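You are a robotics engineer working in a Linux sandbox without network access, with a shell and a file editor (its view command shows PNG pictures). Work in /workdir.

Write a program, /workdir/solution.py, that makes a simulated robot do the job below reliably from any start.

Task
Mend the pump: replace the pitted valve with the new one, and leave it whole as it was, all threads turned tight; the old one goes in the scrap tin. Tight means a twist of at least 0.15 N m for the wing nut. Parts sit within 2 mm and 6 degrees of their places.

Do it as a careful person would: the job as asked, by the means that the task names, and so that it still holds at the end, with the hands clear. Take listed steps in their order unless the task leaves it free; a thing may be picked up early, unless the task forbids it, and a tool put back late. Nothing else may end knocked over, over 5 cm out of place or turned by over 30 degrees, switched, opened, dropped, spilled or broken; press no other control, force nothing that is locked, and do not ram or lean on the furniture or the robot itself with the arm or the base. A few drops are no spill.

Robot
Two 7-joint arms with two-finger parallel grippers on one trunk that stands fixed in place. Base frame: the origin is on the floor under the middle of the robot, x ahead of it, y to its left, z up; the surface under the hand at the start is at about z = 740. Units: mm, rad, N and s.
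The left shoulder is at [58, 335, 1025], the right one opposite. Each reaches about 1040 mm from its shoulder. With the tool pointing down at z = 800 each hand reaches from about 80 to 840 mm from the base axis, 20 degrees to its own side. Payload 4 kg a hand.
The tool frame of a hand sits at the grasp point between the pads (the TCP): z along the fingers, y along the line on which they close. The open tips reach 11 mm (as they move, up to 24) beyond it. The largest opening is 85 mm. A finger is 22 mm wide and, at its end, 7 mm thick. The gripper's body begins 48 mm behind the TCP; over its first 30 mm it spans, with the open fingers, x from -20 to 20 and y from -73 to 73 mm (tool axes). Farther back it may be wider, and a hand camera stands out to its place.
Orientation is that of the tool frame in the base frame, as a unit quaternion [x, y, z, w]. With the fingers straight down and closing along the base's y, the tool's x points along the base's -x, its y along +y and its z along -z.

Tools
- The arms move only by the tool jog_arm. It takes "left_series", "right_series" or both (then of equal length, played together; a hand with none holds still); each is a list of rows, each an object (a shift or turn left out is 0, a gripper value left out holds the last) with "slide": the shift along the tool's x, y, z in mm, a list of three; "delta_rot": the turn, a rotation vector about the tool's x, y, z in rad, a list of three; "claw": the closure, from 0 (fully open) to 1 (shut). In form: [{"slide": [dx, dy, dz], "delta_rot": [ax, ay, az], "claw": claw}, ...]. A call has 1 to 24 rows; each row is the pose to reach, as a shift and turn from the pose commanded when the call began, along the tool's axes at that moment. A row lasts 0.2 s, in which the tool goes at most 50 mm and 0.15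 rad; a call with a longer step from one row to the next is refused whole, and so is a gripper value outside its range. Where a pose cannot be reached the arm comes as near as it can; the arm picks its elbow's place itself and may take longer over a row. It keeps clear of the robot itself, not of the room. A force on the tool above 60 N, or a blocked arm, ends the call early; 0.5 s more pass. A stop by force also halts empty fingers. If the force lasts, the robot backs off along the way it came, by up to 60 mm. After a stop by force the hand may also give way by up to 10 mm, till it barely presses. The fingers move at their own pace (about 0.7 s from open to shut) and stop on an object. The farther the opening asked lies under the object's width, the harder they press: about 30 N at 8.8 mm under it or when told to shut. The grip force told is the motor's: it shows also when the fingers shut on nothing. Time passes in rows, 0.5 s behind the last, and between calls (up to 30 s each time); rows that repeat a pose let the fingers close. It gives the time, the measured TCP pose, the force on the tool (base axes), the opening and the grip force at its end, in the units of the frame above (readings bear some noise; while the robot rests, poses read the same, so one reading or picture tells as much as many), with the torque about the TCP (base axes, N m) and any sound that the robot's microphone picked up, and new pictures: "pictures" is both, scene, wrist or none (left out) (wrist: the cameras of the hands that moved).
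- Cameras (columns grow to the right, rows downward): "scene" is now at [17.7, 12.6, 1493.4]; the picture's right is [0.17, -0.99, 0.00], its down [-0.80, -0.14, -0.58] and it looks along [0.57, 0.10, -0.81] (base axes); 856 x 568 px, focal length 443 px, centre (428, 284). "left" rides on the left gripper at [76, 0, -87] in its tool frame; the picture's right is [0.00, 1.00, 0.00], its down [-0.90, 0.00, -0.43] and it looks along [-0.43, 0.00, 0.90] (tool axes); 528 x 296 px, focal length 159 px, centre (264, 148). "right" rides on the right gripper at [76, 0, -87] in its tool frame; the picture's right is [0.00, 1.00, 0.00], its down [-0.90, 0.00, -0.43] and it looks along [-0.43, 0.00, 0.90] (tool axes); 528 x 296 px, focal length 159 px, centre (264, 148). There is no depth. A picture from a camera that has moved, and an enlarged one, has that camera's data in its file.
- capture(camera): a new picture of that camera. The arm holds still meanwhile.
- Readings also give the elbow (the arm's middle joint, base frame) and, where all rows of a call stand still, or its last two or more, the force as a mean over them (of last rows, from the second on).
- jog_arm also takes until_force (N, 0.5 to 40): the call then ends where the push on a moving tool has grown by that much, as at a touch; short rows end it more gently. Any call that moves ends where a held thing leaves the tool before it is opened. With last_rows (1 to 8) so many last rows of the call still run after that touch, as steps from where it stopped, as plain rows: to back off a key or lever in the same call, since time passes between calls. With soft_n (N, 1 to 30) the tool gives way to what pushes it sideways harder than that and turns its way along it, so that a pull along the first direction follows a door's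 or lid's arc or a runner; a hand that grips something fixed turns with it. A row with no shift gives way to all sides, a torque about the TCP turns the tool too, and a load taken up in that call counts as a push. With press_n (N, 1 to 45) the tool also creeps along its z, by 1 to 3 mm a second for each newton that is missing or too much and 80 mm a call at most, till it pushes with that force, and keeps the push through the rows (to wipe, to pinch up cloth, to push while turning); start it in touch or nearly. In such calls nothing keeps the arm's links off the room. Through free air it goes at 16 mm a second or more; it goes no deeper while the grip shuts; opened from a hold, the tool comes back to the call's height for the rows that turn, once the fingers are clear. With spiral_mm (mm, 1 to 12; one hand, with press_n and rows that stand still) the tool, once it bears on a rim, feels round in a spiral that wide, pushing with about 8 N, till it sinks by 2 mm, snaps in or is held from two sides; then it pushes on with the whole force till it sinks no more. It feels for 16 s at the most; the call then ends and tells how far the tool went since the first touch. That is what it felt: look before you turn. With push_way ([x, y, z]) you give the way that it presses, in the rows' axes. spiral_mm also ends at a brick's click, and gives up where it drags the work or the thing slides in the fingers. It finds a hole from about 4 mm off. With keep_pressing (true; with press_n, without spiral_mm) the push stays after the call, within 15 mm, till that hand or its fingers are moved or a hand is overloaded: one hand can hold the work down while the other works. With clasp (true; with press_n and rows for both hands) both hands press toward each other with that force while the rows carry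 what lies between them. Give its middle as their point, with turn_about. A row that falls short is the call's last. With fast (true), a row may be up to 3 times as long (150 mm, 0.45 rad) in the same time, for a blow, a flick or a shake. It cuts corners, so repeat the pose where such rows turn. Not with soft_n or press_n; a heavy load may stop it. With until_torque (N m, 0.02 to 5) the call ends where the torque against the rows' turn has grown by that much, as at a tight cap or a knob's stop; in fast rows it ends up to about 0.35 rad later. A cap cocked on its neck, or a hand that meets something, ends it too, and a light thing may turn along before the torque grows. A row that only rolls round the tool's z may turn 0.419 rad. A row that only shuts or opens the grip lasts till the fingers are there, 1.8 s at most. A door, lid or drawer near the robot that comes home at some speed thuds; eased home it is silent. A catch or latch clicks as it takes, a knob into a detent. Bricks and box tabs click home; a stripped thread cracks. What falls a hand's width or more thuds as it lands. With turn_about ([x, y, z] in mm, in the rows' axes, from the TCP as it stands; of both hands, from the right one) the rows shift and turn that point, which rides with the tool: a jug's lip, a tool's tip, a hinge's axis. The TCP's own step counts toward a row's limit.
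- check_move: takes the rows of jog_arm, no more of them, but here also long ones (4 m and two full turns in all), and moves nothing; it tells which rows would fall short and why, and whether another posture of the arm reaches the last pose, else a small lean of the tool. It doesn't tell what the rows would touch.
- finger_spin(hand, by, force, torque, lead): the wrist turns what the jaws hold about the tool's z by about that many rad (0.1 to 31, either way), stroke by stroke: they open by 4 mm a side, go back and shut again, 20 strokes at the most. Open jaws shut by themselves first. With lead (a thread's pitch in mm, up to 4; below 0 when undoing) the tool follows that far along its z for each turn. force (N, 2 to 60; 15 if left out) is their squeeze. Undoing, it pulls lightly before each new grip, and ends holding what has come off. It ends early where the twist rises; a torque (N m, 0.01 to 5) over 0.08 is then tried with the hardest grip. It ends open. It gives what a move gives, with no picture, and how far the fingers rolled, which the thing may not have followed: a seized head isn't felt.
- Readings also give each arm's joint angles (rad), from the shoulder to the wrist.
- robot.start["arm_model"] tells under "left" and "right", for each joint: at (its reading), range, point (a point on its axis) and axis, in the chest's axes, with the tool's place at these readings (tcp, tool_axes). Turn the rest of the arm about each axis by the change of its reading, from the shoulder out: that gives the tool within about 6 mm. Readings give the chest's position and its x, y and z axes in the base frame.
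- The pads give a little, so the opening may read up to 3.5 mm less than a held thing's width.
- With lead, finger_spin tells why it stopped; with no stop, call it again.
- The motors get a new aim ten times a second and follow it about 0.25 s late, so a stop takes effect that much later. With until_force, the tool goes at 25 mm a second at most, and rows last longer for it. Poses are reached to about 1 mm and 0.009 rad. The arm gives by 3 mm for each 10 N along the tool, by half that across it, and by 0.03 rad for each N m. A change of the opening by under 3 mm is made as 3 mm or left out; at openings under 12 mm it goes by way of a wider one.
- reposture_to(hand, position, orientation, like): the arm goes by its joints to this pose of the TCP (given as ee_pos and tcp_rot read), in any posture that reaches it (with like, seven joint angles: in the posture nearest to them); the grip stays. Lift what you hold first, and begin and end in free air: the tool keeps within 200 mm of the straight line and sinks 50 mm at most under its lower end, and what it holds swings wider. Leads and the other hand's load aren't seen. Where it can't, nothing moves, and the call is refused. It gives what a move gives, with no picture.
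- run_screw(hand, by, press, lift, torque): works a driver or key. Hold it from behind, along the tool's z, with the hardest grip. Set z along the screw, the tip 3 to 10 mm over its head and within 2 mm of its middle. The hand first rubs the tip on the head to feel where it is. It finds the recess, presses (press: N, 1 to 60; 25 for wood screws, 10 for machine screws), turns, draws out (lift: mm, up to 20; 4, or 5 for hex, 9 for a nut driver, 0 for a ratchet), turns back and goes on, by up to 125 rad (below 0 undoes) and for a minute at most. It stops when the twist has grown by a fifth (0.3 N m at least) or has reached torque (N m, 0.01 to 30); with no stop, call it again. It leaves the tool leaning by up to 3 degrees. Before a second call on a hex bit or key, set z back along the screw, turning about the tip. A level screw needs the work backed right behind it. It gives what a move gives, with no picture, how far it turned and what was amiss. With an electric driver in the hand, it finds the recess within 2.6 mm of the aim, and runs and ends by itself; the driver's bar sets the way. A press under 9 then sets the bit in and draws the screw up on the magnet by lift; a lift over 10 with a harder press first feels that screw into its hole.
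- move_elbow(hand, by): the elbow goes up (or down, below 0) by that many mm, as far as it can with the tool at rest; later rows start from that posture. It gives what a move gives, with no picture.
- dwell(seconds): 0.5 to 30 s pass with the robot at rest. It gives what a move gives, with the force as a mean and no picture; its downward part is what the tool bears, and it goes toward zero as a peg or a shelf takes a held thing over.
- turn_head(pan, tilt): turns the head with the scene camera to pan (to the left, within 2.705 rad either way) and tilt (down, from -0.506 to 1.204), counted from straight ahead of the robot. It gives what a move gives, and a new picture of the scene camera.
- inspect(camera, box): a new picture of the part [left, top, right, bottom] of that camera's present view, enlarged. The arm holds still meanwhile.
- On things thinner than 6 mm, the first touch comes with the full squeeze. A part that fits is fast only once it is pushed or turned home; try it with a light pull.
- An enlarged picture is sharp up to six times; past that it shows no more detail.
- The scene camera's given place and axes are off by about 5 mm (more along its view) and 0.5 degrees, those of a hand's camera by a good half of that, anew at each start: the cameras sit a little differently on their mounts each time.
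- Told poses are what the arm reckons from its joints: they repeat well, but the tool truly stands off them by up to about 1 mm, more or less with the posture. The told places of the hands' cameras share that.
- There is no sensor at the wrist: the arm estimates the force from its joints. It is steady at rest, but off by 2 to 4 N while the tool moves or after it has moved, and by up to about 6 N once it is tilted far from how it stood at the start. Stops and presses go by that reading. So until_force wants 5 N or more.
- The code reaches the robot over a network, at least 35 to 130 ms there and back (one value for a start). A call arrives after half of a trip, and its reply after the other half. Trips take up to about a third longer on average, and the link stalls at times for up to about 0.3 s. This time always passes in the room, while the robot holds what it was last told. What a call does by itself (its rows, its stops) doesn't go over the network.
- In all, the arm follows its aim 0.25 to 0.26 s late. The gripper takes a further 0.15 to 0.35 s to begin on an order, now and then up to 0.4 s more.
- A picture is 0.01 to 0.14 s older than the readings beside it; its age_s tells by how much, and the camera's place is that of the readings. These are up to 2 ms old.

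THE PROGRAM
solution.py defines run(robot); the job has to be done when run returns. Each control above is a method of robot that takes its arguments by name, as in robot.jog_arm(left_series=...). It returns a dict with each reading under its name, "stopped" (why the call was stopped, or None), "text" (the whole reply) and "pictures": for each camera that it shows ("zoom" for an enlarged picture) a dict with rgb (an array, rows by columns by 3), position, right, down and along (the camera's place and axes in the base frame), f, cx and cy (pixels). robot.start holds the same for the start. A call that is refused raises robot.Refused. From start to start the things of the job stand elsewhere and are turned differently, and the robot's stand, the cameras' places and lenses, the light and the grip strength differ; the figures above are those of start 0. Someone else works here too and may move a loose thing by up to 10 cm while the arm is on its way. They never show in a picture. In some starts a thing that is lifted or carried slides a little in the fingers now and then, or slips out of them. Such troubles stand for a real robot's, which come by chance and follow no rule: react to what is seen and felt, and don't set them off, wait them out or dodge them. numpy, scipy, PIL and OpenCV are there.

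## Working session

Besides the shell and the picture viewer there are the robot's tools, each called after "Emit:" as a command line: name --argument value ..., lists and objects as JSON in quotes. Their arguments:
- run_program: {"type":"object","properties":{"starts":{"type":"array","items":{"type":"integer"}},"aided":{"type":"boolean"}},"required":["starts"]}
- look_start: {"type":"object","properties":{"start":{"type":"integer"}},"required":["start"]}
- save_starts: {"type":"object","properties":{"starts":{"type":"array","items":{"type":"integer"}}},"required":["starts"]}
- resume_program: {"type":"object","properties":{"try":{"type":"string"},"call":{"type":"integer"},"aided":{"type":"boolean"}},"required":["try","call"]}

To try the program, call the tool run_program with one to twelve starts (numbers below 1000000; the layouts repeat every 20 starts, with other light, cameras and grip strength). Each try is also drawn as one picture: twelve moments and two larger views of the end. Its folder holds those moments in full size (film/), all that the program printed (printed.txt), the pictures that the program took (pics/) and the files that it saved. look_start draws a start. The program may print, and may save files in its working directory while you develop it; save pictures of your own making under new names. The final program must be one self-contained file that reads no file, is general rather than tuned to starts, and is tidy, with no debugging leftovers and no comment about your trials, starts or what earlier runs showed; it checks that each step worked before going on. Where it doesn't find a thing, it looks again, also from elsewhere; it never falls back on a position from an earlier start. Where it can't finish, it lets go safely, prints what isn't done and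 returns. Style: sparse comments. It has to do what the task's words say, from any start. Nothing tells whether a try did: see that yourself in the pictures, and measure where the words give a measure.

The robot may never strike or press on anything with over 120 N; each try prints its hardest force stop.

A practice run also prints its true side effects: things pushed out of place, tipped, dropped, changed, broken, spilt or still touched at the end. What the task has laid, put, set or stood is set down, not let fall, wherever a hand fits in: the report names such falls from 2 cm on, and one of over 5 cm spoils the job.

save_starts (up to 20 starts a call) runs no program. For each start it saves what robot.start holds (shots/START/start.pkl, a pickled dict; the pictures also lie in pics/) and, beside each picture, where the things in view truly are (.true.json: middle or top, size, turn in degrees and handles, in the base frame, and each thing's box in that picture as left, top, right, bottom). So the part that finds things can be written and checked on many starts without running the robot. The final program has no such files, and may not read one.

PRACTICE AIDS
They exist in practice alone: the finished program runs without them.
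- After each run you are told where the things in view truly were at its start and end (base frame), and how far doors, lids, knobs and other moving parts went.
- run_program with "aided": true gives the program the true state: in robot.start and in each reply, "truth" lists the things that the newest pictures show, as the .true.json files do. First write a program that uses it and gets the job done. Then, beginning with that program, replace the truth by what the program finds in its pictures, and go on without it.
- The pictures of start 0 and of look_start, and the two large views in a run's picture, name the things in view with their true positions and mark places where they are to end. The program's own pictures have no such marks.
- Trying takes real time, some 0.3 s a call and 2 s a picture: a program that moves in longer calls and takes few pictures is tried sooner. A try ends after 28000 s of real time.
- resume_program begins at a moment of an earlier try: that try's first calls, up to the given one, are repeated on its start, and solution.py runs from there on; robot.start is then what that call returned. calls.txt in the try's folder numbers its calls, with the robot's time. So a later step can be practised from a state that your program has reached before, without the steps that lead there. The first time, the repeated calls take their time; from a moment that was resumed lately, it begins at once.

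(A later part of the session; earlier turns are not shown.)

```bash
cd /workdir; cat dev/p2_vision.py dev/p2b_things.py
```

```text
# ---------------------------------------------------------------- fitting shapes to pictures

FAINT = 0.9


def camera_of(picture):
    axes = np.column_stack([picture[k] for k in ('right', 'down', 'along')])
    return pose(picture['position'], Rotation.from_matrix(axes).as_rotvec())


def gradients(image):
    """Colour gradient as (doubled-angle vector, energy)."""
    image = cv2.GaussianBlur(image, (0, 0), 1.0)
    gx, gy = (cv2.Sobel(image, cv2.CV_32F, *d, scale=1 / 8) for d in ((1, 0), (0, 1)))
    xx, yy, xy = (gx * gx).sum(2), (gy * gy).sum(2), (gx * gy).sum(2)
    return np.dstack([xx - yy, 2 * xy, xx + yy])


class Shot:
    """A picture with its camera, and the bodies known to stand in the way."""

    def __init__(self, picture, camera, screens=()):
        self.rgb = np.ascontiguousarray(picture['rgb'])
        self.f, self.centre = picture['f'], np.array([picture['cx'], picture['cy']]) - 0.5
        self.camera, self.screens = camera, list(screens)
        self.size = np.array(self.rgb.shape[1::-1])
        self.lab = cv2.cvtColor(self.rgb.astype(np.float32) / 255, cv2.COLOR_RGB2Lab)
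        r, g, b = np.log(cv2.GaussianBlur(self.rgb, (0, 0), 0.8) + np.float32(8)).transpose(2, 0, 1)
        light = np.exp((r + g + b) / 3)
        self.hues = r - g, g - b, light * min(1.0, 150 / np.percentile(light, 90))
        self.tensor = gradients(self.lab)

    @property
    def eye(self):
        return self.camera[:3, 3]

    def project(self, points):
        P = apply(inv(self.camera), points)
        return self.centre + self.f * P[..., :2] / np.maximum(P[..., 2:], 1)

    def on_level(self, pixels, z):
        xy = (np.asarray(pixels, float) - self.centre) / self.f
        ray = np.concatenate([xy, np.ones_like(xy[..., :1])], -1) @ self.camera[:3, :3].T
        return self.eye + ray * (z - self.eye[2]) / ray[..., 2:]

    def sample(self, image, points):
        uv = self.project(points).astype(np.float32).reshape(-1, np.shape(points)[-2], 2)
        return cv2.remap(image.astype(np.float32), uv, None, cv2.INTER_LINEAR).reshape(np.shape(points)[:-1])

    def scale(self, point):
        """Pixels for each mm at this point."""
        return self.f / max(apply(inv(self.camera), point)[2], 1)

    def busy(self):
        """From 0 on plain surfaces to 1 on edges."""
        return self.tensor[..., 2] / (self.tensor[..., 2] + (3 * FAINT) ** 2)

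    def outline(self, body, M, others=(), spacing=5.0):
        """Visible edge points of the body at M: in space, in the picture, and their normals there."""
        body = placed(body, M)
        step = spacing / self.scale(M[:3, 3])
        found = [(shape.edges(apply(inv(L), self.eye), step), L) for shape, L in body]
        P = np.vstack([apply(L, e[:, :3]) for e, L in found])
        T = np.vstack([e[:, 3:] @ L[:3, :3].T for e, L in found])
        uv = self.project(P)
        along = self.project(P + 0.1 * T) - uv
        keep = (uv > 3).all(1) & (uv < self.size - 4).all(1)
        keep &= np.linalg.norm(along, axis=1) > 0.03 * self.scale(M[:3, 3])
        keep[keep] = ~hidden(P[keep], self.eye, body, -0.15)
        keep[keep] = ~hidden(P[keep], self.eye, self.screens + list(others), 0.8)
        return P[keep], uv[keep], unit(along[keep]) @ [[0, 1], [-1, 0]]

    def bears_out(self, uv, normals):
        """Share of these edge points that the picture shows. One straight edge alone counts for little."""
        if len(uv) < 15:
            return 0.0
        offset, clarity = self.edges_near(uv, normals, 2.5)
        shown, every = (np.linalg.det(normals.T * w @ normals + 0.01 * w.sum() * np.eye(2))
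                        for w in (clarity * np.exp(-(offset / 2) ** 2), np.ones(len(uv))))
        return float(np.sqrt(max(shown / every, 0)))

    def edges_near(self, uv, normals, span):
        """For each point, the offset along its normal to the likeliest edge, and that edge's clarity."""
        offsets = np.arange(-span - 1, span + 1.01, 0.5)
        at = (uv[:, None] + offsets[:, None] * normals[:, None]).astype(np.float32)
        t = cv2.remap(self.tensor, at[..., 0], at[..., 1], cv2.INTER_LINEAR)
        across = (t[..., :2] * doubled(normals)[:, None]).sum(2)
        height = np.sqrt(np.maximum(across + t[..., 2], 0) / 2)
        peak = (height[:, 1:-1] >= height[:, :-2]) & (height[:, 1:-1] > height[:, 2:])
        clarity = (across / (t[..., 2] + FAINT ** 2))[:, 1:-1]
        merit = peak * np.maximum(clarity, 0) * height[:, 1:-1] ** 0.3 * np.exp(-(offsets[1:-1] / span) ** 2)
        rows, k = np.arange(len(uv)), merit.argmax(1)
        a, b, c = (height[rows, k + i] for i in range(3))
        fine = np.clip(0.25 * (a - c) / np.minimum(a - 2 * b + c, -1e-6), -0.25, 0.25)
        return offsets[k + 1] + fine, np.maximum(clarity[rows, k], 0) * (merit[rows, k] > 0)


def doubled(normals):
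    return np.column_stack([normals[:, 0] ** 2 - normals[:, 1] ** 2, 2 * normals[:, 0] * normals[:, 1]])


def agreement(body, M, shot, others=()):
    return shot.bears_out(*shot.outline(body, M, others)[1:])


def shows_through(body, M, shot, others):
    """How well the picture shows the edges of other things that the body would hide."""
    P, uv, normals = shot.outline(placed(others, inv(M)), M)
    behind = hidden(P, shot.eye, placed(body, M), -1.0)
    return shot.bears_out(uv[behind], normals[behind])


def refine(body, M, shot, frame, slack, others=(), spans=(8, 5, 3, 2)):
    """Draws the body onto the picture's edges. slack: its play along and about the frame's axes."""
    slack, x, back = np.maximum(np.array(slack, float), 1e-5), np.zeros(6), inv(frame)

    def moved(x):
        return frame @ pose(x[:3], x[3:]) @ back

    for span in spans:
        P, uv, normals = shot.outline(body, moved(x) @ M, others)
        if len(P) < 8:
            break
        offset, clarity = shot.edges_near(uv, normals, span)
        P = apply(inv(moved(x)), P)
        J = np.column_stack([((shot.project(apply(moved(x + d), P)) - uv) * normals).sum(1) / d.sum()
                             for d in np.diag([1e-2] * 3 + [1e-4] * 3)])
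        change = np.zeros(6)
        for _ in range(4):
            w = 0.2 * clarity ** 2 / (1 + ((J @ change - offset) / (0.4 * span)) ** 2)
            change = np.linalg.solve(J.T * w @ J + np.diag(slack ** -2), J.T * w @ offset - x / slack ** 2)
        x = x + change
    return moved(x) @ M


def search(body, guesses, shot, radius, others=(), keep=3, weight=1.0):
    """Slides each guessed pose over its level by up to radius; gives the best matches."""
    scale = shot.scale(guesses[0][:3, 3])
    cell = max(1, int(round(max(0.6, radius / 28) * scale)))
    energy = shot.tensor[..., 2] + 3 * cv2.GaussianBlur(shot.tensor[..., 2], (0, 0), 1.5 * cell) + (1.5 * FAINT) ** 2
    field = shot.tensor[..., :2] * (weight / energy)[..., None]
    field = cv2.resize(field, None, fx=1 / cell, fy=1 / cell, interpolation=cv2.INTER_AREA)
    n = int(radius * scale / cell) + 1
    field = np.pad(cv2.GaussianBlur(field, (0, 0), 0.7), ((n, n + 1), (n, n + 1), (0, 0)))
    windows = np.lib.stride_tricks.sliding_window_view(field, (2 * n + 1, 2 * n + 1), axis=(0, 1))
    found = []
    for M in guesses:
        P, uv, normals = shot.outline(body, M, others, spacing=3.0 * cell)
        if len(P) < 12:
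            continue
        u, v = ((uv + 0.5) / cell).astype(int).T
        score = np.einsum('nc,ncij->ij', doubled(normals).astype(np.float32), windows[v, u]) / (len(P) + 10)
        dv, du = np.unravel_index(score.argmax(), score.shape)
        middle = P.mean(0)
        goal = shot.on_level(shot.project(middle) + cell * np.array([du - n, dv - n]), middle[2])
        found.append((score.max(), pose(goal - middle) @ M))
    return [M for _, M in sorted(found, key=lambda f: -f[0])[:keep]]


# ---------------------------------------------------------------- finding things

# Tints are tests on log(red / green), log(green / blue) and brightness.
def brass(rg, gb, light):
    return gb > 0.6


def copper(rg, gb, light):
    return (rg > 0.25) & (gb > 0.28)


def teal(rg, gb, light):
    return rg < -0.2


def blue(rg, gb, light):
    return gb < -0.1


def pine(rg, gb, light):
    return (rg > -0.03) & (rg < 0.3) & (gb > 0.12) & (gb < 0.55) & (light > 80)


def brown(rg, gb, light):
    return (rg > 0.05) & (rg > 0.55 * gb) & (gb > 0.03) & (light < 130)


def black(rg, gb, light):
    return (light < 115) & (abs(rg) < 0.14) & (abs(gb) < 0.18)


def cloud(body):
    return np.vstack([apply(L, shape.edges(np.array(eye), 4.0)[:, :3])
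                      for shape, L in body for eye in ((900, 0, 0), (0, 900, 0))])


def tipped(angles):
    return [pitch(np.radians(a)) @ spin(np.radians(b)) for a, b in angles]


def silhouette(shot, points, margin):
    mask = np.zeros(shot.rgb.shape[:2], np.uint8)
    hull = cv2.convexHull(shot.project(points).astype(np.int32))
    if margin:
        cv2.polylines(mask, [hull], True, 1, int(2 * margin * shot.scale(points[0])) + 2)
    return cv2.fillConvexPoly(mask, hull, 1) > 0


class Thing:
    """period: the turn after which it looks the same, 0 if round. lies: (tilt, roll) of the ways it lies toppled.
    share: how much of it shows its tint. rise: how far it may stand off the level where it is sought."""

    def __init__(self, name, body, tint, period=0.0, lies=(), share=0.2, rise=8):
        self.name, self.body, self.tint = name, body, tint
        self.period, self.share, self.rise = period, share, rise
        self.rests, self.tumbles = [HERE] + tipped(lies), []
        self.points = self.focus = cloud(body)
        self.middle = np.array([0, 0, self.points[:, 2].max() / 2])
        self.size = np.linalg.norm(self.points - self.middle, axis=1).max()
        self.pose, self.seated = None, False

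    @property
    def centre(self):
        return apply(self.pose, self.middle)

    def bottom(self, M):
        return apply(M, self.points)[:, 2].min()

    def resting(self, turn, floor):
        """The pose with this turn that stands on the given point."""
        return pose(floor - np.append(apply(turn, self.middle)[:2], self.bottom(turn))) @ turn

    def guesses(self, rest, shot, point, level):
        """Poses at all headings that rest on a level, on the line of sight through a point."""
        M = self.resting(rest, (0, 0, level))
        at = pose(shot.on_level(shot.project(point), apply(M, self.middle)[2]) * (1, 1, 0))
        period = self.period if rest is HERE else 2 * PI
        return [at @ spin(a) @ M for a in np.arange(0, period + 1e-6, np.clip(5 / self.size, 0.12, 0.22))]

    def tinted(self, shot, mask):
        return self.tint(*(hue[mask] for hue in shot.hues)).sum() / max(mask.sum(), 1)

    def score(self, M, shot, others):
        P, uv, normals = shot.outline(self.body, M, others)
        if len(P) < 15:
            return 0.0
        length = 5 * len(P) / shot.scale(M[:3, 3])
        support = min(self.tinted(shot, silhouette(shot, P, 0)) / self.share, length / (4 * self.size), 1)
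        return shot.bears_out(uv, normals) * support

    def fit(self, M, shot, others, slack):
        spans = [span for span in (12, 8, 5) if span < 4 * shot.scale(M[:3, 3])] + [4, 3, 2]
        M = refine(self.body, M, shot, pose(apply(M, self.middle)), slack, others, spans)
        return self.score(M, shot, others), M

    def follow(self, shot, radius, others, slack):
        """Best score and pose near the one that it had."""
        return best([self.fit(M, shot, others, slack)
                     for M in [self.pose] + search(self.body, [self.pose], shot, radius, others)])

    def emphasis(self, shot, point, others):
        """Weights for a search: edges count near the tint, unless known things explain them."""
        reach = np.ones((int(5 * shot.scale(point)) | 1,) * 2)
        weight = 0.3 + 0.7 * cv2.dilate(self.tint(*shot.hues).astype(np.float32), reach)
        if others:
            for u, v in shot.outline(placed(others, pose(-point)), pose(point), spacing=3)[1]:
                cv2.circle(weight, (round(u), round(v)), 3, 0.2, -1)
        return weight if self.share > 0.1 else 1.0

    def match(self, shot, point, radius, others, levels, any_way=False):
        """Best score and pose with its middle seen near a point. Unlikely poses score less."""
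        weight = self.emphasis(shot, point, others)
        fits = [(0.0, HERE)]
        for (k, rest), level in product(enumerate(self.rests + self.tumbles * any_way), levels):
            sway = 0.2 if k else 0
            for M in search(self.body, self.guesses(rest, shot, point, level), shot, radius, others, 3, weight):
                score, M = self.fit(M, shot, others, (8, 8, self.rise, sway, sway, 0.2))
                sunk = max(min(levels) - 5 - self.bottom(M), 0)
                if not k or tilt(M) > 0.12:
                    fits.append((score - 0.04 * (k >= len(self.rests)) - 0.02 * sunk, M))
        return best(fits)

    def seeds(self, shot, interest, level):
        """Where its middle would be at each peak of a picture of interest, the highest first."""
        extent = self.size * shot.scale(shot.on_level(shot.size / 2, level))
        interest = cv2.GaussianBlur(interest.astype(np.float32), (0, 0), 0.4 * extent)
        v, u = np.nonzero((interest >= cv2.dilate(interest, np.ones((int(extent) | 1,) * 2))) & (interest > 0.02))
        order = np.argsort(-interest[v, u])
        return shot.on_level(np.column_stack([u, v])[order], level + self.middle[2])

    def sightings(self, shot, near, others, most=12):
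        """Poses anywhere in the picture that the thing may have, the likeliest first."""
        tinted = cv2.dilate(self.tint(*shot.hues).astype(np.float32), np.ones((3, 3)))
        seeds = self.seeds(shot, tinted * shot.busy(), near[2])
        seeds = sorted(seeds[~hidden(seeds, shot.eye, shot.screens + others, 1.0)], key=lambda seed: gap(seed, near))
        found = [self.match(shot, seed, 0.7 * self.size, others, [near[2]]) for seed in seeds[:most]]

        def doubt(score, M):
            P = apply(M, self.points)
            beside = silhouette(shot, P, 0.4 * self.size) & ~silhouette(shot, P, 0)
            return gap(M[:3, 3], near) / 2000 + 0.6 * self.tinted(shot, beside) - score

        return sorted((fit for fit in found if fit[0] > 0.3), key=lambda fit: doubt(*fit))


class Grasp(namedtuple('Grasp', 'height depth width')):
    """The pads hold a part at a height along its axis, and their tips reach deeper by depth."""

    @property
    def tcp(self):
        return self.height + fingertip(self.width) - self.depth


class Part(Thing):
    """seat: its pose in the pump. grasp, side: how it is taken when it stands and when it lies."""

    def __init__(self, name, body, tint, seat, grasp, side=None, period=0.0, lies=()):
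        super().__init__(name, body, tint, period, lies)
        self.seat, self.seated = seat, True
        self.crossed, self.undone = False, 0.0
        self.grasp, self.side = Grasp(*grasp), side and Grasp(*side)
        tilts = (20, 45, 70) if not side else (30, 60, 90, 120) if period else (30, 60, 90, 120, 150, 179)
        self.tumbles = tipped((a, b) for a in tilts for b in ((0, 45, 90, 135) if period else (0,)))

    @property
    def lying(self):
        return self.side is not None and tilt(self.pose) > 0.7

    def score(self, M, shot, others):
        if any(shape is self.body[0][0] and np.linalg.norm((L - M)[:3, 3]) < 12 for shape, L in others):
            return 0.0
        score = super().score(M, shot, others)
        if score > 0.35 and others:
            score -= max(shows_through(self.body, M, shot, others) - 0.25, 0)
            score -= max(hidden(apply(M, self.points), shot.eye, others, 0).mean() - 0.55, 0)
        return score


def best(fits):
    return max(fits, key=lambda fit: fit[0])


CELL = 4


def free_floor(shot, middle):
    """Points of a grid on the board's level, and how far the bare board stretches round each."""
    x, y = np.mgrid[-260:261:CELL, -340:341:CELL]
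    grid = np.dstack([x, y, 0 * x]) + middle
    rg, gb, light = (shot.sample(hue, grid) for hue in shot.hues)
    bare = pine(rg, gb, light)
    if bare.any():
        bare &= (rg < np.median(rg[bare]) + 0.1) & (abs(gb - np.median(gb[bare]) - 0.03) < 0.17)
    bare &= shot.sample(shot.busy(), grid) < 0.6
    _, patches, stats, _ = cv2.connectedComponentsWithStats((~bare).astype(np.uint8))
    bare |= stats[patches, cv2.CC_STAT_AREA] < 4
    return grid, CELL * cv2.distanceTransform(np.pad(bare, 1).astype(np.uint8), cv2.DIST_L2, 5)[1:-1, 1:-1]


def room_for(points, room):
    """The least room under an outline that is laid on each point of the grid."""
    footprint = np.zeros((121, 121), np.uint8)
    cv2.fillConvexPoly(footprint, cv2.convexHull(np.round(points[:, 1::-1] / CELL + 60).astype(np.int32)), 1)
    return cv2.erode(room, footprint)
```

```bash
cd /workdir; cat dev/p3_hand.py; sed -n 1,250p dev/p4_job.py
```

```text
# ---------------------------------------------------------------- the arms

REACH = 730
WRIST = 309.5


class Trouble(Exception):
    """A step did not work out."""


def tool(at, yaw, lean=0.0):
    """Fingers down, turned by yaw; a lean above 0 lifts the camera and tips the wrist toward the yaw's heading."""
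    return pose(at) @ spin(yaw) @ pitch(PI + lean)


def righting(hold):
    """The lean at which a part that is held so stands upright."""
    return np.arctan2(hold[0, 2], -hold[2, 2])


def row(step, width=None):
    out = {'slide': step[:3, 3].tolist(), 'delta_rot': rotvec(step).tolist()}
    return out if width is None else {**out, 'claw': 1 - width / 85}


def around(middle, half):
    return middle + half * np.vstack([np.eye(3), -np.eye(3)])


def zoom(robot, name, camera, lens, points):
    """Enlarges the part of the camera's view that holds these points."""
    P = apply(inv(camera), points)
    size = np.array(lens['rgb'].shape[1::-1])
    uv = size / 2 + lens['f'] * P[:, :2] / np.maximum(P[:, 2:], 10)
    low, high = uv.min(0), uv.max(0)
    half = size / 2 * np.clip(((high - low) / size).max(), 1 / 6, 1)
    middle = np.clip((low + high) / 2, half, size - half)
    corners = [int(round(v)) for v in (*(middle - half), *(middle + half))]
    return robot.inspect(camera=name, box=corners)['pictures']['zoom']


class Hand:
    def __init__(self, robot, side):
        self.robot, self.side, self.sign = robot, side, 1 if side == 'left' else -1
        self.shoulder = np.array(robot.start['chest position']) + (58, 335 * self.sign, 0)
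        self.home = np.array([480.0, 470 * self.sign, 1000])
        self.mid_yaw, self.across = 2.65 * self.sign, PI / 2 * self.sign
        self.read(robot.start)
        self.aim = self.at
        self.lens = robot.start['pictures'][side]
        self.mount = inv(self.at) @ camera_of(self.lens)
        self.calibrated = False
        self.part, self.hold, self.span, self.square = None, HERE, 0.0, False

    def read(self, reply):
        def value(name):
            return reply[f'{self.side}_{name}']
        self.at = pose(value('ee_pos'), Rotation.from_quat(value('tcp_rot')).as_rotvec())
        self.width, self.squeeze, self.twist = value('gripper_width'), value('grasp_force'), value('moment')[2]
        self.joints, self.stopped = np.array(value('joint angles')), reply['stopped']

    @property
    def place(self):
        return self.aim[:3, 3].copy()

    @property
    def yaw(self):
        return self.wound(heading(self.aim[:3, 1]) - PI / 2)

    @property
    def lean(self):
        return np.arctan2(self.aim[2, 0], -self.aim[2, 2])

    @property
    def away(self):
        return gap(self.place, self.home) > 10

    def wound(self, yaw):
        """The same heading, counted within the wrist's range."""
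        return self.mid_yaw + wrap(yaw - self.mid_yaw)

    def can_turn_to(self, yaw):
        return -0.2 <= yaw * self.sign <= 5.4

    def yaws(self, lean=0.0, first=0.0):
        """Headings all round, but none at which the hand would point back at the robot."""
        every = self.wound(first + np.arange(16) * PI / 8)
        return [yaw for yaw in every if self.can_turn_to(yaw) and np.cos(yaw) * np.sin(lean) < 0.25]

    def stretch(self, T):
        """Spare reach at this tool pose."""
        return REACH - np.linalg.norm(apply(T, (0, 0, -WRIST)) - self.shoulder)

    def way_up(self, at, top):
        """Straight up from a point as far as the arm reaches, then on toward the shoulder."""
        out, span = (at - self.shoulder) * (1, 1, 0), gap(at, self.shoulder)
        ceiling = self.shoulder[2] - WRIST + np.sqrt(max(REACH ** 2 - span ** 2, 0))
        spare = np.sqrt(REACH ** 2 - (top + WRIST - self.shoulder[2]) ** 2) - span
        return [np.append(at[:2], max(at[2], min(top, ceiling))), np.append(at[:2], top) + unit(out) * min(spare, 0)]

    def play(self, rows, touching=False, **options):
        """Runs the rows. Their base, the commanded pose, is never told, so it is tracked here."""
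        self.read(self.robot.jog_arm(**{self.side + '_series': rows}, **options))
        last = rows[-1]
        self.aim = self.aim @ pose(last.get('slide', (0, 0, 0)), last.get('delta_rot', (0, 0, 0)))
        off = inv(self.aim) @ self.at
        if self.stopped or (not touching and np.linalg.norm(off[:3, 3]) > 3):
            self.aim = self.at
        elif not touching:
            trust = min(0.2 + np.linalg.norm(last.get('slide', 0)) / 400, 0.7)
            self.aim = self.aim @ pose(trust * off[:3, 3], 0.25 * rotvec(off))
        self.square &= abs(self.width - self.span) < 4
        if self.part and (self.width < 1 or 'left the tool' in str(self.stopped)):
            part, self.part = self.part, None
            raise Trouble(f'the {part.name} slipped out of the fingers')
        return not self.stopped

    def reposture(self, at, yaw):
        """Goes to a pose with the elbow up, where every joint has room."""
        out = heading(at - self.shoulder)
        like = [-self.sign * out, 0.4, 0, 1.5, 0, 1.25, float(np.clip(PI - self.sign * (yaw - out), -2.9, 2.9))]
        turn = Rotation.from_matrix(tool(at, yaw)[:3, :3]).as_quat()
        try:
            reply = self.robot.reposture_to(hand=self.side, position=at.tolist(), orientation=turn.tolist(), like=like)
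        except self.robot.Refused:
            return
        self.read(reply)
        self.aim = self.at

    def lift_elbow(self):
        if abs(self.joints[2]) > 0.8:
            self.read(self.robot.move_elbow(hand=self.side, by=200))
            self.aim = self.at

    @property
    def cramped(self):
        return self.joints[1] < 0 or abs(self.joints[[0, 2, 4]]).max() > 2.2

    def reaches(self, at, yaw, lean, top):
        """Whether the arm gets to a leaning pose by way of a height."""
        start, high = self.way_up(self.place, top)[1], self.way_up(at, top)[1]
        path = [tool(start, self.yaw, self.lean)]
        path += [tool(start + (high - start) * k, self.yaw + (yaw - self.yaw) * k) for k in np.linspace(0, 1, 6)]
        path += [tool(high, yaw, lean / 2), tool(high, yaw, lean), tool(at, yaw, lean)]
        reply = self.robot.check_move(**{self.side + '_series': [row(inv(self.aim) @ T) for T in path]})
        return 'fall short' not in reply['text']

    def trace(self, path, width=None, **options):
        return all(self.play([row(inv(self.aim) @ T, width) for T in path[k:k + 22]], **options)
                   for k in range(0, len(path), 22))

    def go(self, at=None, yaw=None, lean=None, width=None, step=40, **options):
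        start = np.array([*self.place, self.yaw, self.lean])
        end = np.array([*(start[:3] if at is None else at), start[3] if yaw is None else yaw,
                        start[4] if lean is None else lean])
        n = int(max(np.linalg.norm((end - start)[:3]) / step, np.hypot(*(end - start)[3:]) / 0.13)) + 1
        return self.trace([tool(s[:3], *s[3:]) for s in np.linspace(start, end, n + 1)[1:]], width, **options)

    def move(self, at=None, yaw=None, lean=None, width=None):
        """A move through free air."""
        through = self.go(at, yaw, lean, width, step=25 if self.part else 40)
        if not through or (at is not None and np.linalg.norm(self.at[:3, 3] - at) > 8):
            raise Trouble(f'the {self.side} arm did not get through')

    def feel(self, at, enough=0.0, force=6, step=5):
        """Goes toward a point till it meets something, and gives the way left. A stop counts once it repeats."""
        way = unit(at - self.place)
        left = (at - self.at[:3, 3]) @ way
        for _ in range(4):
            through = self.go(at, step=step, until_force=force, touching=True)
            before, left = left, (at - self.at[:3, 3]) @ way
            if through or left < enough or before - left < 1:
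                break
        return left

    def roll(self, angle, step=0.4, **options):
        """Turns anticlockwise, seen from above, about the tool's own axis."""
        turns = np.linspace(0, angle, int(abs(angle) / step) + 2)[1:]
        return self.play([{'delta_rot': [0, 0, -a]} for a in turns], touching=True, **options)

    def swing(self, angle, point, **options):
        """Turns about the upright through a point."""
        turns = np.linspace(0, angle, int(abs(angle) / 0.14) + 2)[1:]
        return self.trace([pose(point) @ spin(a) @ pose(-point) @ self.aim for a in turns], touching=True, **options)

    def grip(self, width):
        self.play([{'claw': 1 - width / 85}], touching=True)

    def clasp(self, part, square):
        """Notes that the part is held. A square grip centres it and sets it parallel to the pads."""
        hold = inv(self.at) @ part.pose
        if square:
            turn = pitch(PI - righting(hold))
            turn = turn @ spin(round(heading((inv(turn) @ hold)[:3, 0]) / (PI / 2)) * PI / 2)
            hold = pose(apply(hold, part.middle) * (1, 0, 1)) @ turn @ pose(-part.middle)
        self.part, self.hold, self.span, self.square = part, hold, self.width, square
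        part.pose, part.seated, part.crossed = None, False, False

    def release(self):
        part, self.part = self.part, None
        part.pose = self.at @ self.hold
        self.grip(min(self.width + PLAY, 85))

    def look(self, points, past_part=True):
        picture = zoom(self.robot, self.side, self.at @ self.mount, self.lens, points)
        screens = pads(self.width) + knuckles(self.width)
        if self.part and past_part:
            screens += placed(self.part.body, self.hold)
        return Shot(picture, self.at @ self.mount, placed(screens, self.at))

    def calibrate(self):
        """Finds how the camera sits on its mount, from the open fingers."""
        body, others = pads(self.width), knuckles(self.width)
        shot = self.look(apply(self.at, [(11, y * (self.width / 2 + 14), z) for y in (-1, 1) for z in (-20, 20)]))
        shot.screens = []
        fits = [(0.0, HERE)]
        for M in search(body, [self.at @ shift(z=z) for z in (-5, 0, 5)], shot, 10, placed(others, self.at)):
            M = refine(body, M, shot, shot.camera, [5] * 3 + [0.005] * 3, placed(others, M), (10, 7, 5, 3, 2, 2))
            fits.append((agreement(body, M, shot, placed(others, M)), M))
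        score, M = best(fits)
        if score > 0.55:
            self.mount, self.calibrated = inv(M) @ shot.camera, True

    def check_hold(self):
        """Finds how a part in a square grip sits in the fingers now."""
        part, M = self.part, self.at @ self.hold
        shot = self.look(apply(M, part.points * 1.15), past_part=False)
        frame = self.at @ shift(*apply(self.hold, part.middle))

        def fit(M, tip):
            slack = (4, 0.4, 4, 0.004, tip, 0.1 if part.period else 0.004)
            M = refine(part.body, M, shot, frame, slack, spans=(12, 8, 5, 3, 2))
            return agreement(part.body, M, shot), M

        def moved(x, z, a):
            return frame @ shift(x, 0, z) @ pitch(a) @ inv(frame) @ M

        twists = (-0.3, -0.15, 0, 0.15, 0.3) if part.body is NUT else (0,)
        score, found = best([fit(moved(0, z, 0) @ spin(a), 0.003) for z in (0, 3) for a in twists])
        askew = [fit(found, 0.2)]
        if score < 0.6:
            askew += [fit(moved(x, z, a), 0.2) for x in (-4, 0, 4) for z in (0, 6, 12)
                      for a in (-0.4, -0.2, 0, 0.2, 0.4)]
        if best(askew)[0] > score + 0.04:
            score, found = best(askew)
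        self.square = score > 0.4
        if self.square:
            self.hold = inv(self.at) @ found
        return self.square


# ---------------------------------------------------------------- the job

BOARD_TOP = 755.0
TRAVEL = 185
THREAD = 1.25 / (2 * PI)
SEEN, LIKELY, SURE = 0.45, 0.5, 0.62
TIGHT = 0.75  # as read, which includes the wrist's own friction
SLANT = -PI / 4
LEANS = (0, 0.35, 0.7, -0.35, -0.55, SLANT)
NUT_OPENING = 44

# Only a square pick fixes how the part sits in the fingers; any other just fetches it out of a corner.
# The fingers may be stopped short of their goal by a rim beside the part.
Pick = namedtuple('Pick', 'at yaw lean width opening square short')


def likeness(a, b):
    """From 1 if two picks put the fingers in the same places, down to 0."""
    apart = np.array([gap(a.at, b.at) / 20, wrap(a.yaw - b.yaw, PI) / 0.6, (a.opening - b.opening) / 12])
    return np.exp(-apart @ apart)


def upright(hold):
    return abs(righting(hold)) < 0.2


def rightable(hold):
    return -0.6 < righting(hold) < 1.35


def standing_lean(hold):
    return float(np.clip(righting(hold), -0.6, 1.15))


class Job:
    def __init__(self, robot):
        self.robot = robot
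        self.hands = [Hand(robot, 'left'), Hand(robot, 'right')]
        self.nuts = [Part(f'{side} wing nut', NUT, brass, shift(0, y, 114) @ spin(PI / 2), (6.5, 3.8, 15.9),
                          (17, 4, 34), PI, [(119, 90), (90, 90)]) for side, y in zip(('left', 'right'), STUDS)]
        self.bar = Part('clamp bar', BAR, black, shift(z=104) @ spin(PI / 2), (6, 3.6, 21.9), period=PI)
        self.vessel = Part('air vessel', VESSEL, copper, shift(z=56), (22, 8.5, 36), (22, 9.7, 36), lies=[(95, 0)])
        self.old, self.new = (Part(name, VALVE, tint, shift(z=43), (28, 5.8, 12), (15.5, 7, 26), 0, [(111, 0), (68, 0)])
                              for name, tint in (('pitted valve', teal), ('new valve', brass)))
        self.new.seated = False
        self.parts = self.nuts + [self.bar, self.vessel, self.old, self.new]
        self.pump = Thing('pump', PUMP + PISTON, copper, 2 * PI, share=0.03, rise=1.5)
        self.pump.focus = np.array([(x, y, z) for x in (-35, 35) for y in (-52, 52) for z in (30, 125)])
        self.tin = Thing('scrap tin', TIN, blue, PI, share=0.5, rise=0)
        self.block = Thing('wooden block', BLOCK, brown, PI / 2, share=0.5, rise=0)
        self.board = Thing('board', BOARD, pine, PI, rise=0)
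        self.middle = np.array([570, 0, BOARD_TOP])
        self.scene_error = np.zeros(3)
        self.first_table = self.first_board = None
        self.bad_spots, self.bad_picks, self.troubled = [], [], False

    # ------------------------------------------------------------ what is where

    @property
    def holder(self):
        return next((hand for hand in self.hands if hand.part), None)

    @property
    def floor(self):
        return self.middle[2]

    def reseat(self):
        """Keeps the pump's body and the parts in it in step."""
        self.pump.body = PUMP + [piece for part in self.parts if part.seated for piece in placed(part.body, part.seat)]
        for part in self.parts:
            if part.seated and self.pump.pose is not None:
                part.pose = self.pump.pose @ part.seat

    def note(self, thing, M):
        thing.pose = M
        if thing is self.pump:
            self.reseat()
        elif thing in self.parts:
            off = inv(self.pump.pose @ thing.seat) @ M
            thing.seated = (np.hypot(*off[:2, 3]) < 3 and -3 < off[2, 3] < (12 if thing in self.nuts else 3)
                            and tilt(off) < 0.15 and (thing is not self.bar or abs(off[1, 0]) < 0.1))

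    def others(self, thing):
        bodies = [(part.body, part.pose) for part in self.parts
                  if part is not thing and not (thing is self.pump and part.seated)]
        bodies.append((PISTON if thing is self.pump else PUMP + PISTON, self.pump.pose))
        return [piece for body, M in bodies if M is not None for piece in placed(body, M)]

    def obstacles(self, but=None):
        things = self.parts + [self.pump, self.tin, self.block, self.board]
        return np.vstack([apply(thing.pose, thing.points) for thing in things
                          if thing is not but and thing.pose is not None])

    def levels(self, thing):
        """Heights on which the thing may rest about where it is."""
        if thing not in self.parts:
            return [self.floor]
        if thing.centre[2] > self.floor + 45:
            return thing.bottom(thing.pose) + np.array([-20, 0, 12, 28])
        levels = []
        for support in (self.block, self.pump, self.board):
            if support.pose is not None:
                slab, M = placed(support.body, support.pose)[0]
                at = apply(inv(M), thing.centre)
                outside = np.maximum(slab.low - at, at - slab.high)[:2].max()
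                levels += [slab.high[2]] * bool(outside < 25)
                if outside < -15:
                    return self.floor + np.array(levels)
        return self.floor + np.array(sorted({*levels, 0, -13}))

    def overview(self, middle, half):
        lens = self.robot.start['pictures']['scene']
        corners = middle + np.array([(x * half[0], y * half[1], 0) for x in (-1, 1) for y in (-1, 1)])
        picture = zoom(self.robot, 'scene', camera_of(lens), lens, corners)
        return Shot(picture, pose(-self.scene_error) @ camera_of(picture))

    def table_view(self):
        self.withdraw()
        return self.overview(np.array([570, 0, BOARD_TOP]), (280, 420))

    def board_view(self):
        return self.overview(self.middle, (200, 330))

    def examine(self, hand, thing, radius, any_way=False):
        """Best score and pose about where the thing should be."""
        self.reseat()
        sway = 0.1 if tilt(thing.pose) > 0.12 else 0
        if not sway:
            thing.pose = pose(thing.pose[:3, 3]) @ spin(heading(thing.pose[:3, 0]))
        focus = apply(thing.pose, thing.focus)
        shot, others = hand.look(np.vstack([focus + d for d in around(0, radius)])), self.others(thing)
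        slack = (4, 4, min(thing.rise, 2), sway, sway, 0.1 if thing.period or sway else 0)
        score, M = thing.follow(shot, radius, others, slack)
        if score < SURE and (thing.period or not thing.seated):
            anew = thing.match(shot, thing.centre, radius + 10, others, self.levels(thing), any_way)
            score, M = best([(score, M), anew])
        if tilt(M) > 0.12 and thing.centre[2] < self.floor + 45:
            # One picture gives the distance of a toppled part only roughly.
            drop, ray = min(self.levels(thing) - thing.bottom(M), key=abs), apply(M, thing.middle) - shot.eye
            M = pose(ray * drop / ray[2]) @ M if abs(drop) < 8 else M
        return score, M

    def see(self, hand, thing, radius=8):
        """Corrects the thing's pose, if it is still about there."""
        score, M = self.examine(hand, thing, radius)
        if score > SEEN or (thing is self.pump and score > 0.35 and gap(M[:3, 3], thing.pose[:3, 3]) < 4):
            self.note(thing, M)
            return True
        thing.seated = False
        return False

    def hover(self, point, *goals, yaw=0.0):
        """Brings a hand over a point, short of the cards behind the board. A held part is kept out of the view."""
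        over = np.array([min(point[0], self.middle[0] + 170), point[1], self.floor + TRAVEL])
        hand = self.holder or self.hand_for(over, *goals)
        yaw = hand.across if yaw is None else yaw
        aside = apply(spin(yaw), (0, 45 if hand.part else 0, 0))
        over += min(aside, -aside, key=lambda d: gap(over + d, hand.shoulder))
        self.travel(hand, hand.way_up(over, over[2])[1], yaw, None if hand.part else 56)
        return hand

    def hover_over(self, thing, *goals, yaw=None):
        if thing is self.pump:
            return self.hover(thing.pose[:3, 3], *goals, yaw=yaw)
        return self.hover(thing.centre, *goals)

    def visit(self, thing, *goals, yaw=None):
        """Brings a hand over a thing, wherever it has got to, and sees it from there."""
        for lost in (thing.pose is None, True):
            if lost:
                self.find(thing)
            hand = self.hover_over(thing, *goals, yaw=yaw)
            if self.see(hand, thing, 15):
                return hand
        raise Trouble(f'the {thing.name} is not to be made out')

    # ------------------------------------------------------------ searching

    def by_board(self, M, distance):
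        return abs(M[:2, 3] - self.middle[:2]).max() < distance

    def changes(self, part):
        """Poses of a part in its seat, and on the board or the pump where its tint has newly turned up."""
        shot = self.table_view()
        changed = np.linalg.norm(cv2.GaussianBlur(shot.lab - self.first_table.lab, (0, 0), 1.0), axis=2) > 8
        changed &= part.tint(*shot.hues)
        for other in self.parts:
            for M in (self.pump.pose @ other.seat, None if other is part else other.pose):
                if M is not None:
                    changed &= ~silhouette(shot, apply(M, other.points), 4)
        seat = self.pump.pose @ part.seat
        seeds = [seed for seed in part.seeds(shot, changed, self.floor)
                 if -230 < seed[0] - self.middle[0] < 310 and abs(seed[1]) < 560][:4]
        raised = [shot.on_level(shot.project(seed), seat[2, 3] + part.middle[2] + 15) for seed in seeds]
        seeds += [seed for seed in raised if gap(seed, self.pump.pose[:3, 3]) < 65]
        return [seat] + [pose(seed - part.middle) for seed in seeds]

    def likenesses(self, thing, shot, near, most):
        """Poses on or by the board that look like the thing. Farther out stand other fittings."""
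        found = thing.sightings(shot, near, self.others(thing), 3 * most)
        return [M for _, M in found if thing not in self.parts or self.by_board(M, 300)][:most]

    def clues(self, thing):
        """Lists of poses that the thing may have, from ever more places."""
        if thing in self.parts:
            yield self.changes(thing)
        yield self.likenesses(thing, self.table_view(), self.middle, 4)
        for x, y in ((130, 0), (60, 160), (60, -160), (-90, 100), (-90, -100), (190, 160), (190, -160)):
            near = self.middle + (x, y, 0)
            yield self.likenesses(thing, self.hover(near).look(around(near, 140)), near, 2)

    def find(self, thing):
        thing.pose, thing.seated = thing.pose if thing is self.pump else None, False
        fits = [(0.0, HERE)]
        for clues in self.clues(thing):
            for M in clues:
                if thing in self.parts or best(fits)[0] < SURE:
                    fits.append(self.follow_up(thing, M))
            if best(fits)[0] > LIKELY:
                break
        if best(fits)[0] < SEEN:
            raise Trouble(f'the {thing.name} is not to be found')
        self.note(thing, best(fits)[1])

    def follow_up(self, thing, clue):
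        """Looks at a clue from close by. Places beside the board, or where the fingers got nothing, are in doubt."""
        last, thing.pose = thing.pose, clue
        try:
            score, M = self.examine(self.hover_over(thing), thing, 18, any_way=True)
        except Trouble:
            score, M = 0.0, clue
        thing.pose = last
        score -= 0.1 * (thing in self.parts and not self.by_board(M, 280))
        return min(score, LIKELY) if self.failures(apply(M, thing.middle)) > 1 else score, M

    def failures(self, point):
        return sum(gap(pick.at, point) < 30 for pick in self.bad_picks)

    def survey(self):
        for hand in self.hands:
            for k in range(3):
                if not hand.calibrated:
                    hand.reposture(hand.home, (0.6 + 0.9 * k) * hand.sign)
                    hand.move(hand.home, width=85 - 15 * k)
                    hand.calibrate()
        self.reseat()
        self.visit(self.pump)
        self.middle = self.pump.pose[:3, 3].copy()
        self.first_table, self.first_board = self.table_view(), self.board_view()
        shot = self.first_board
```

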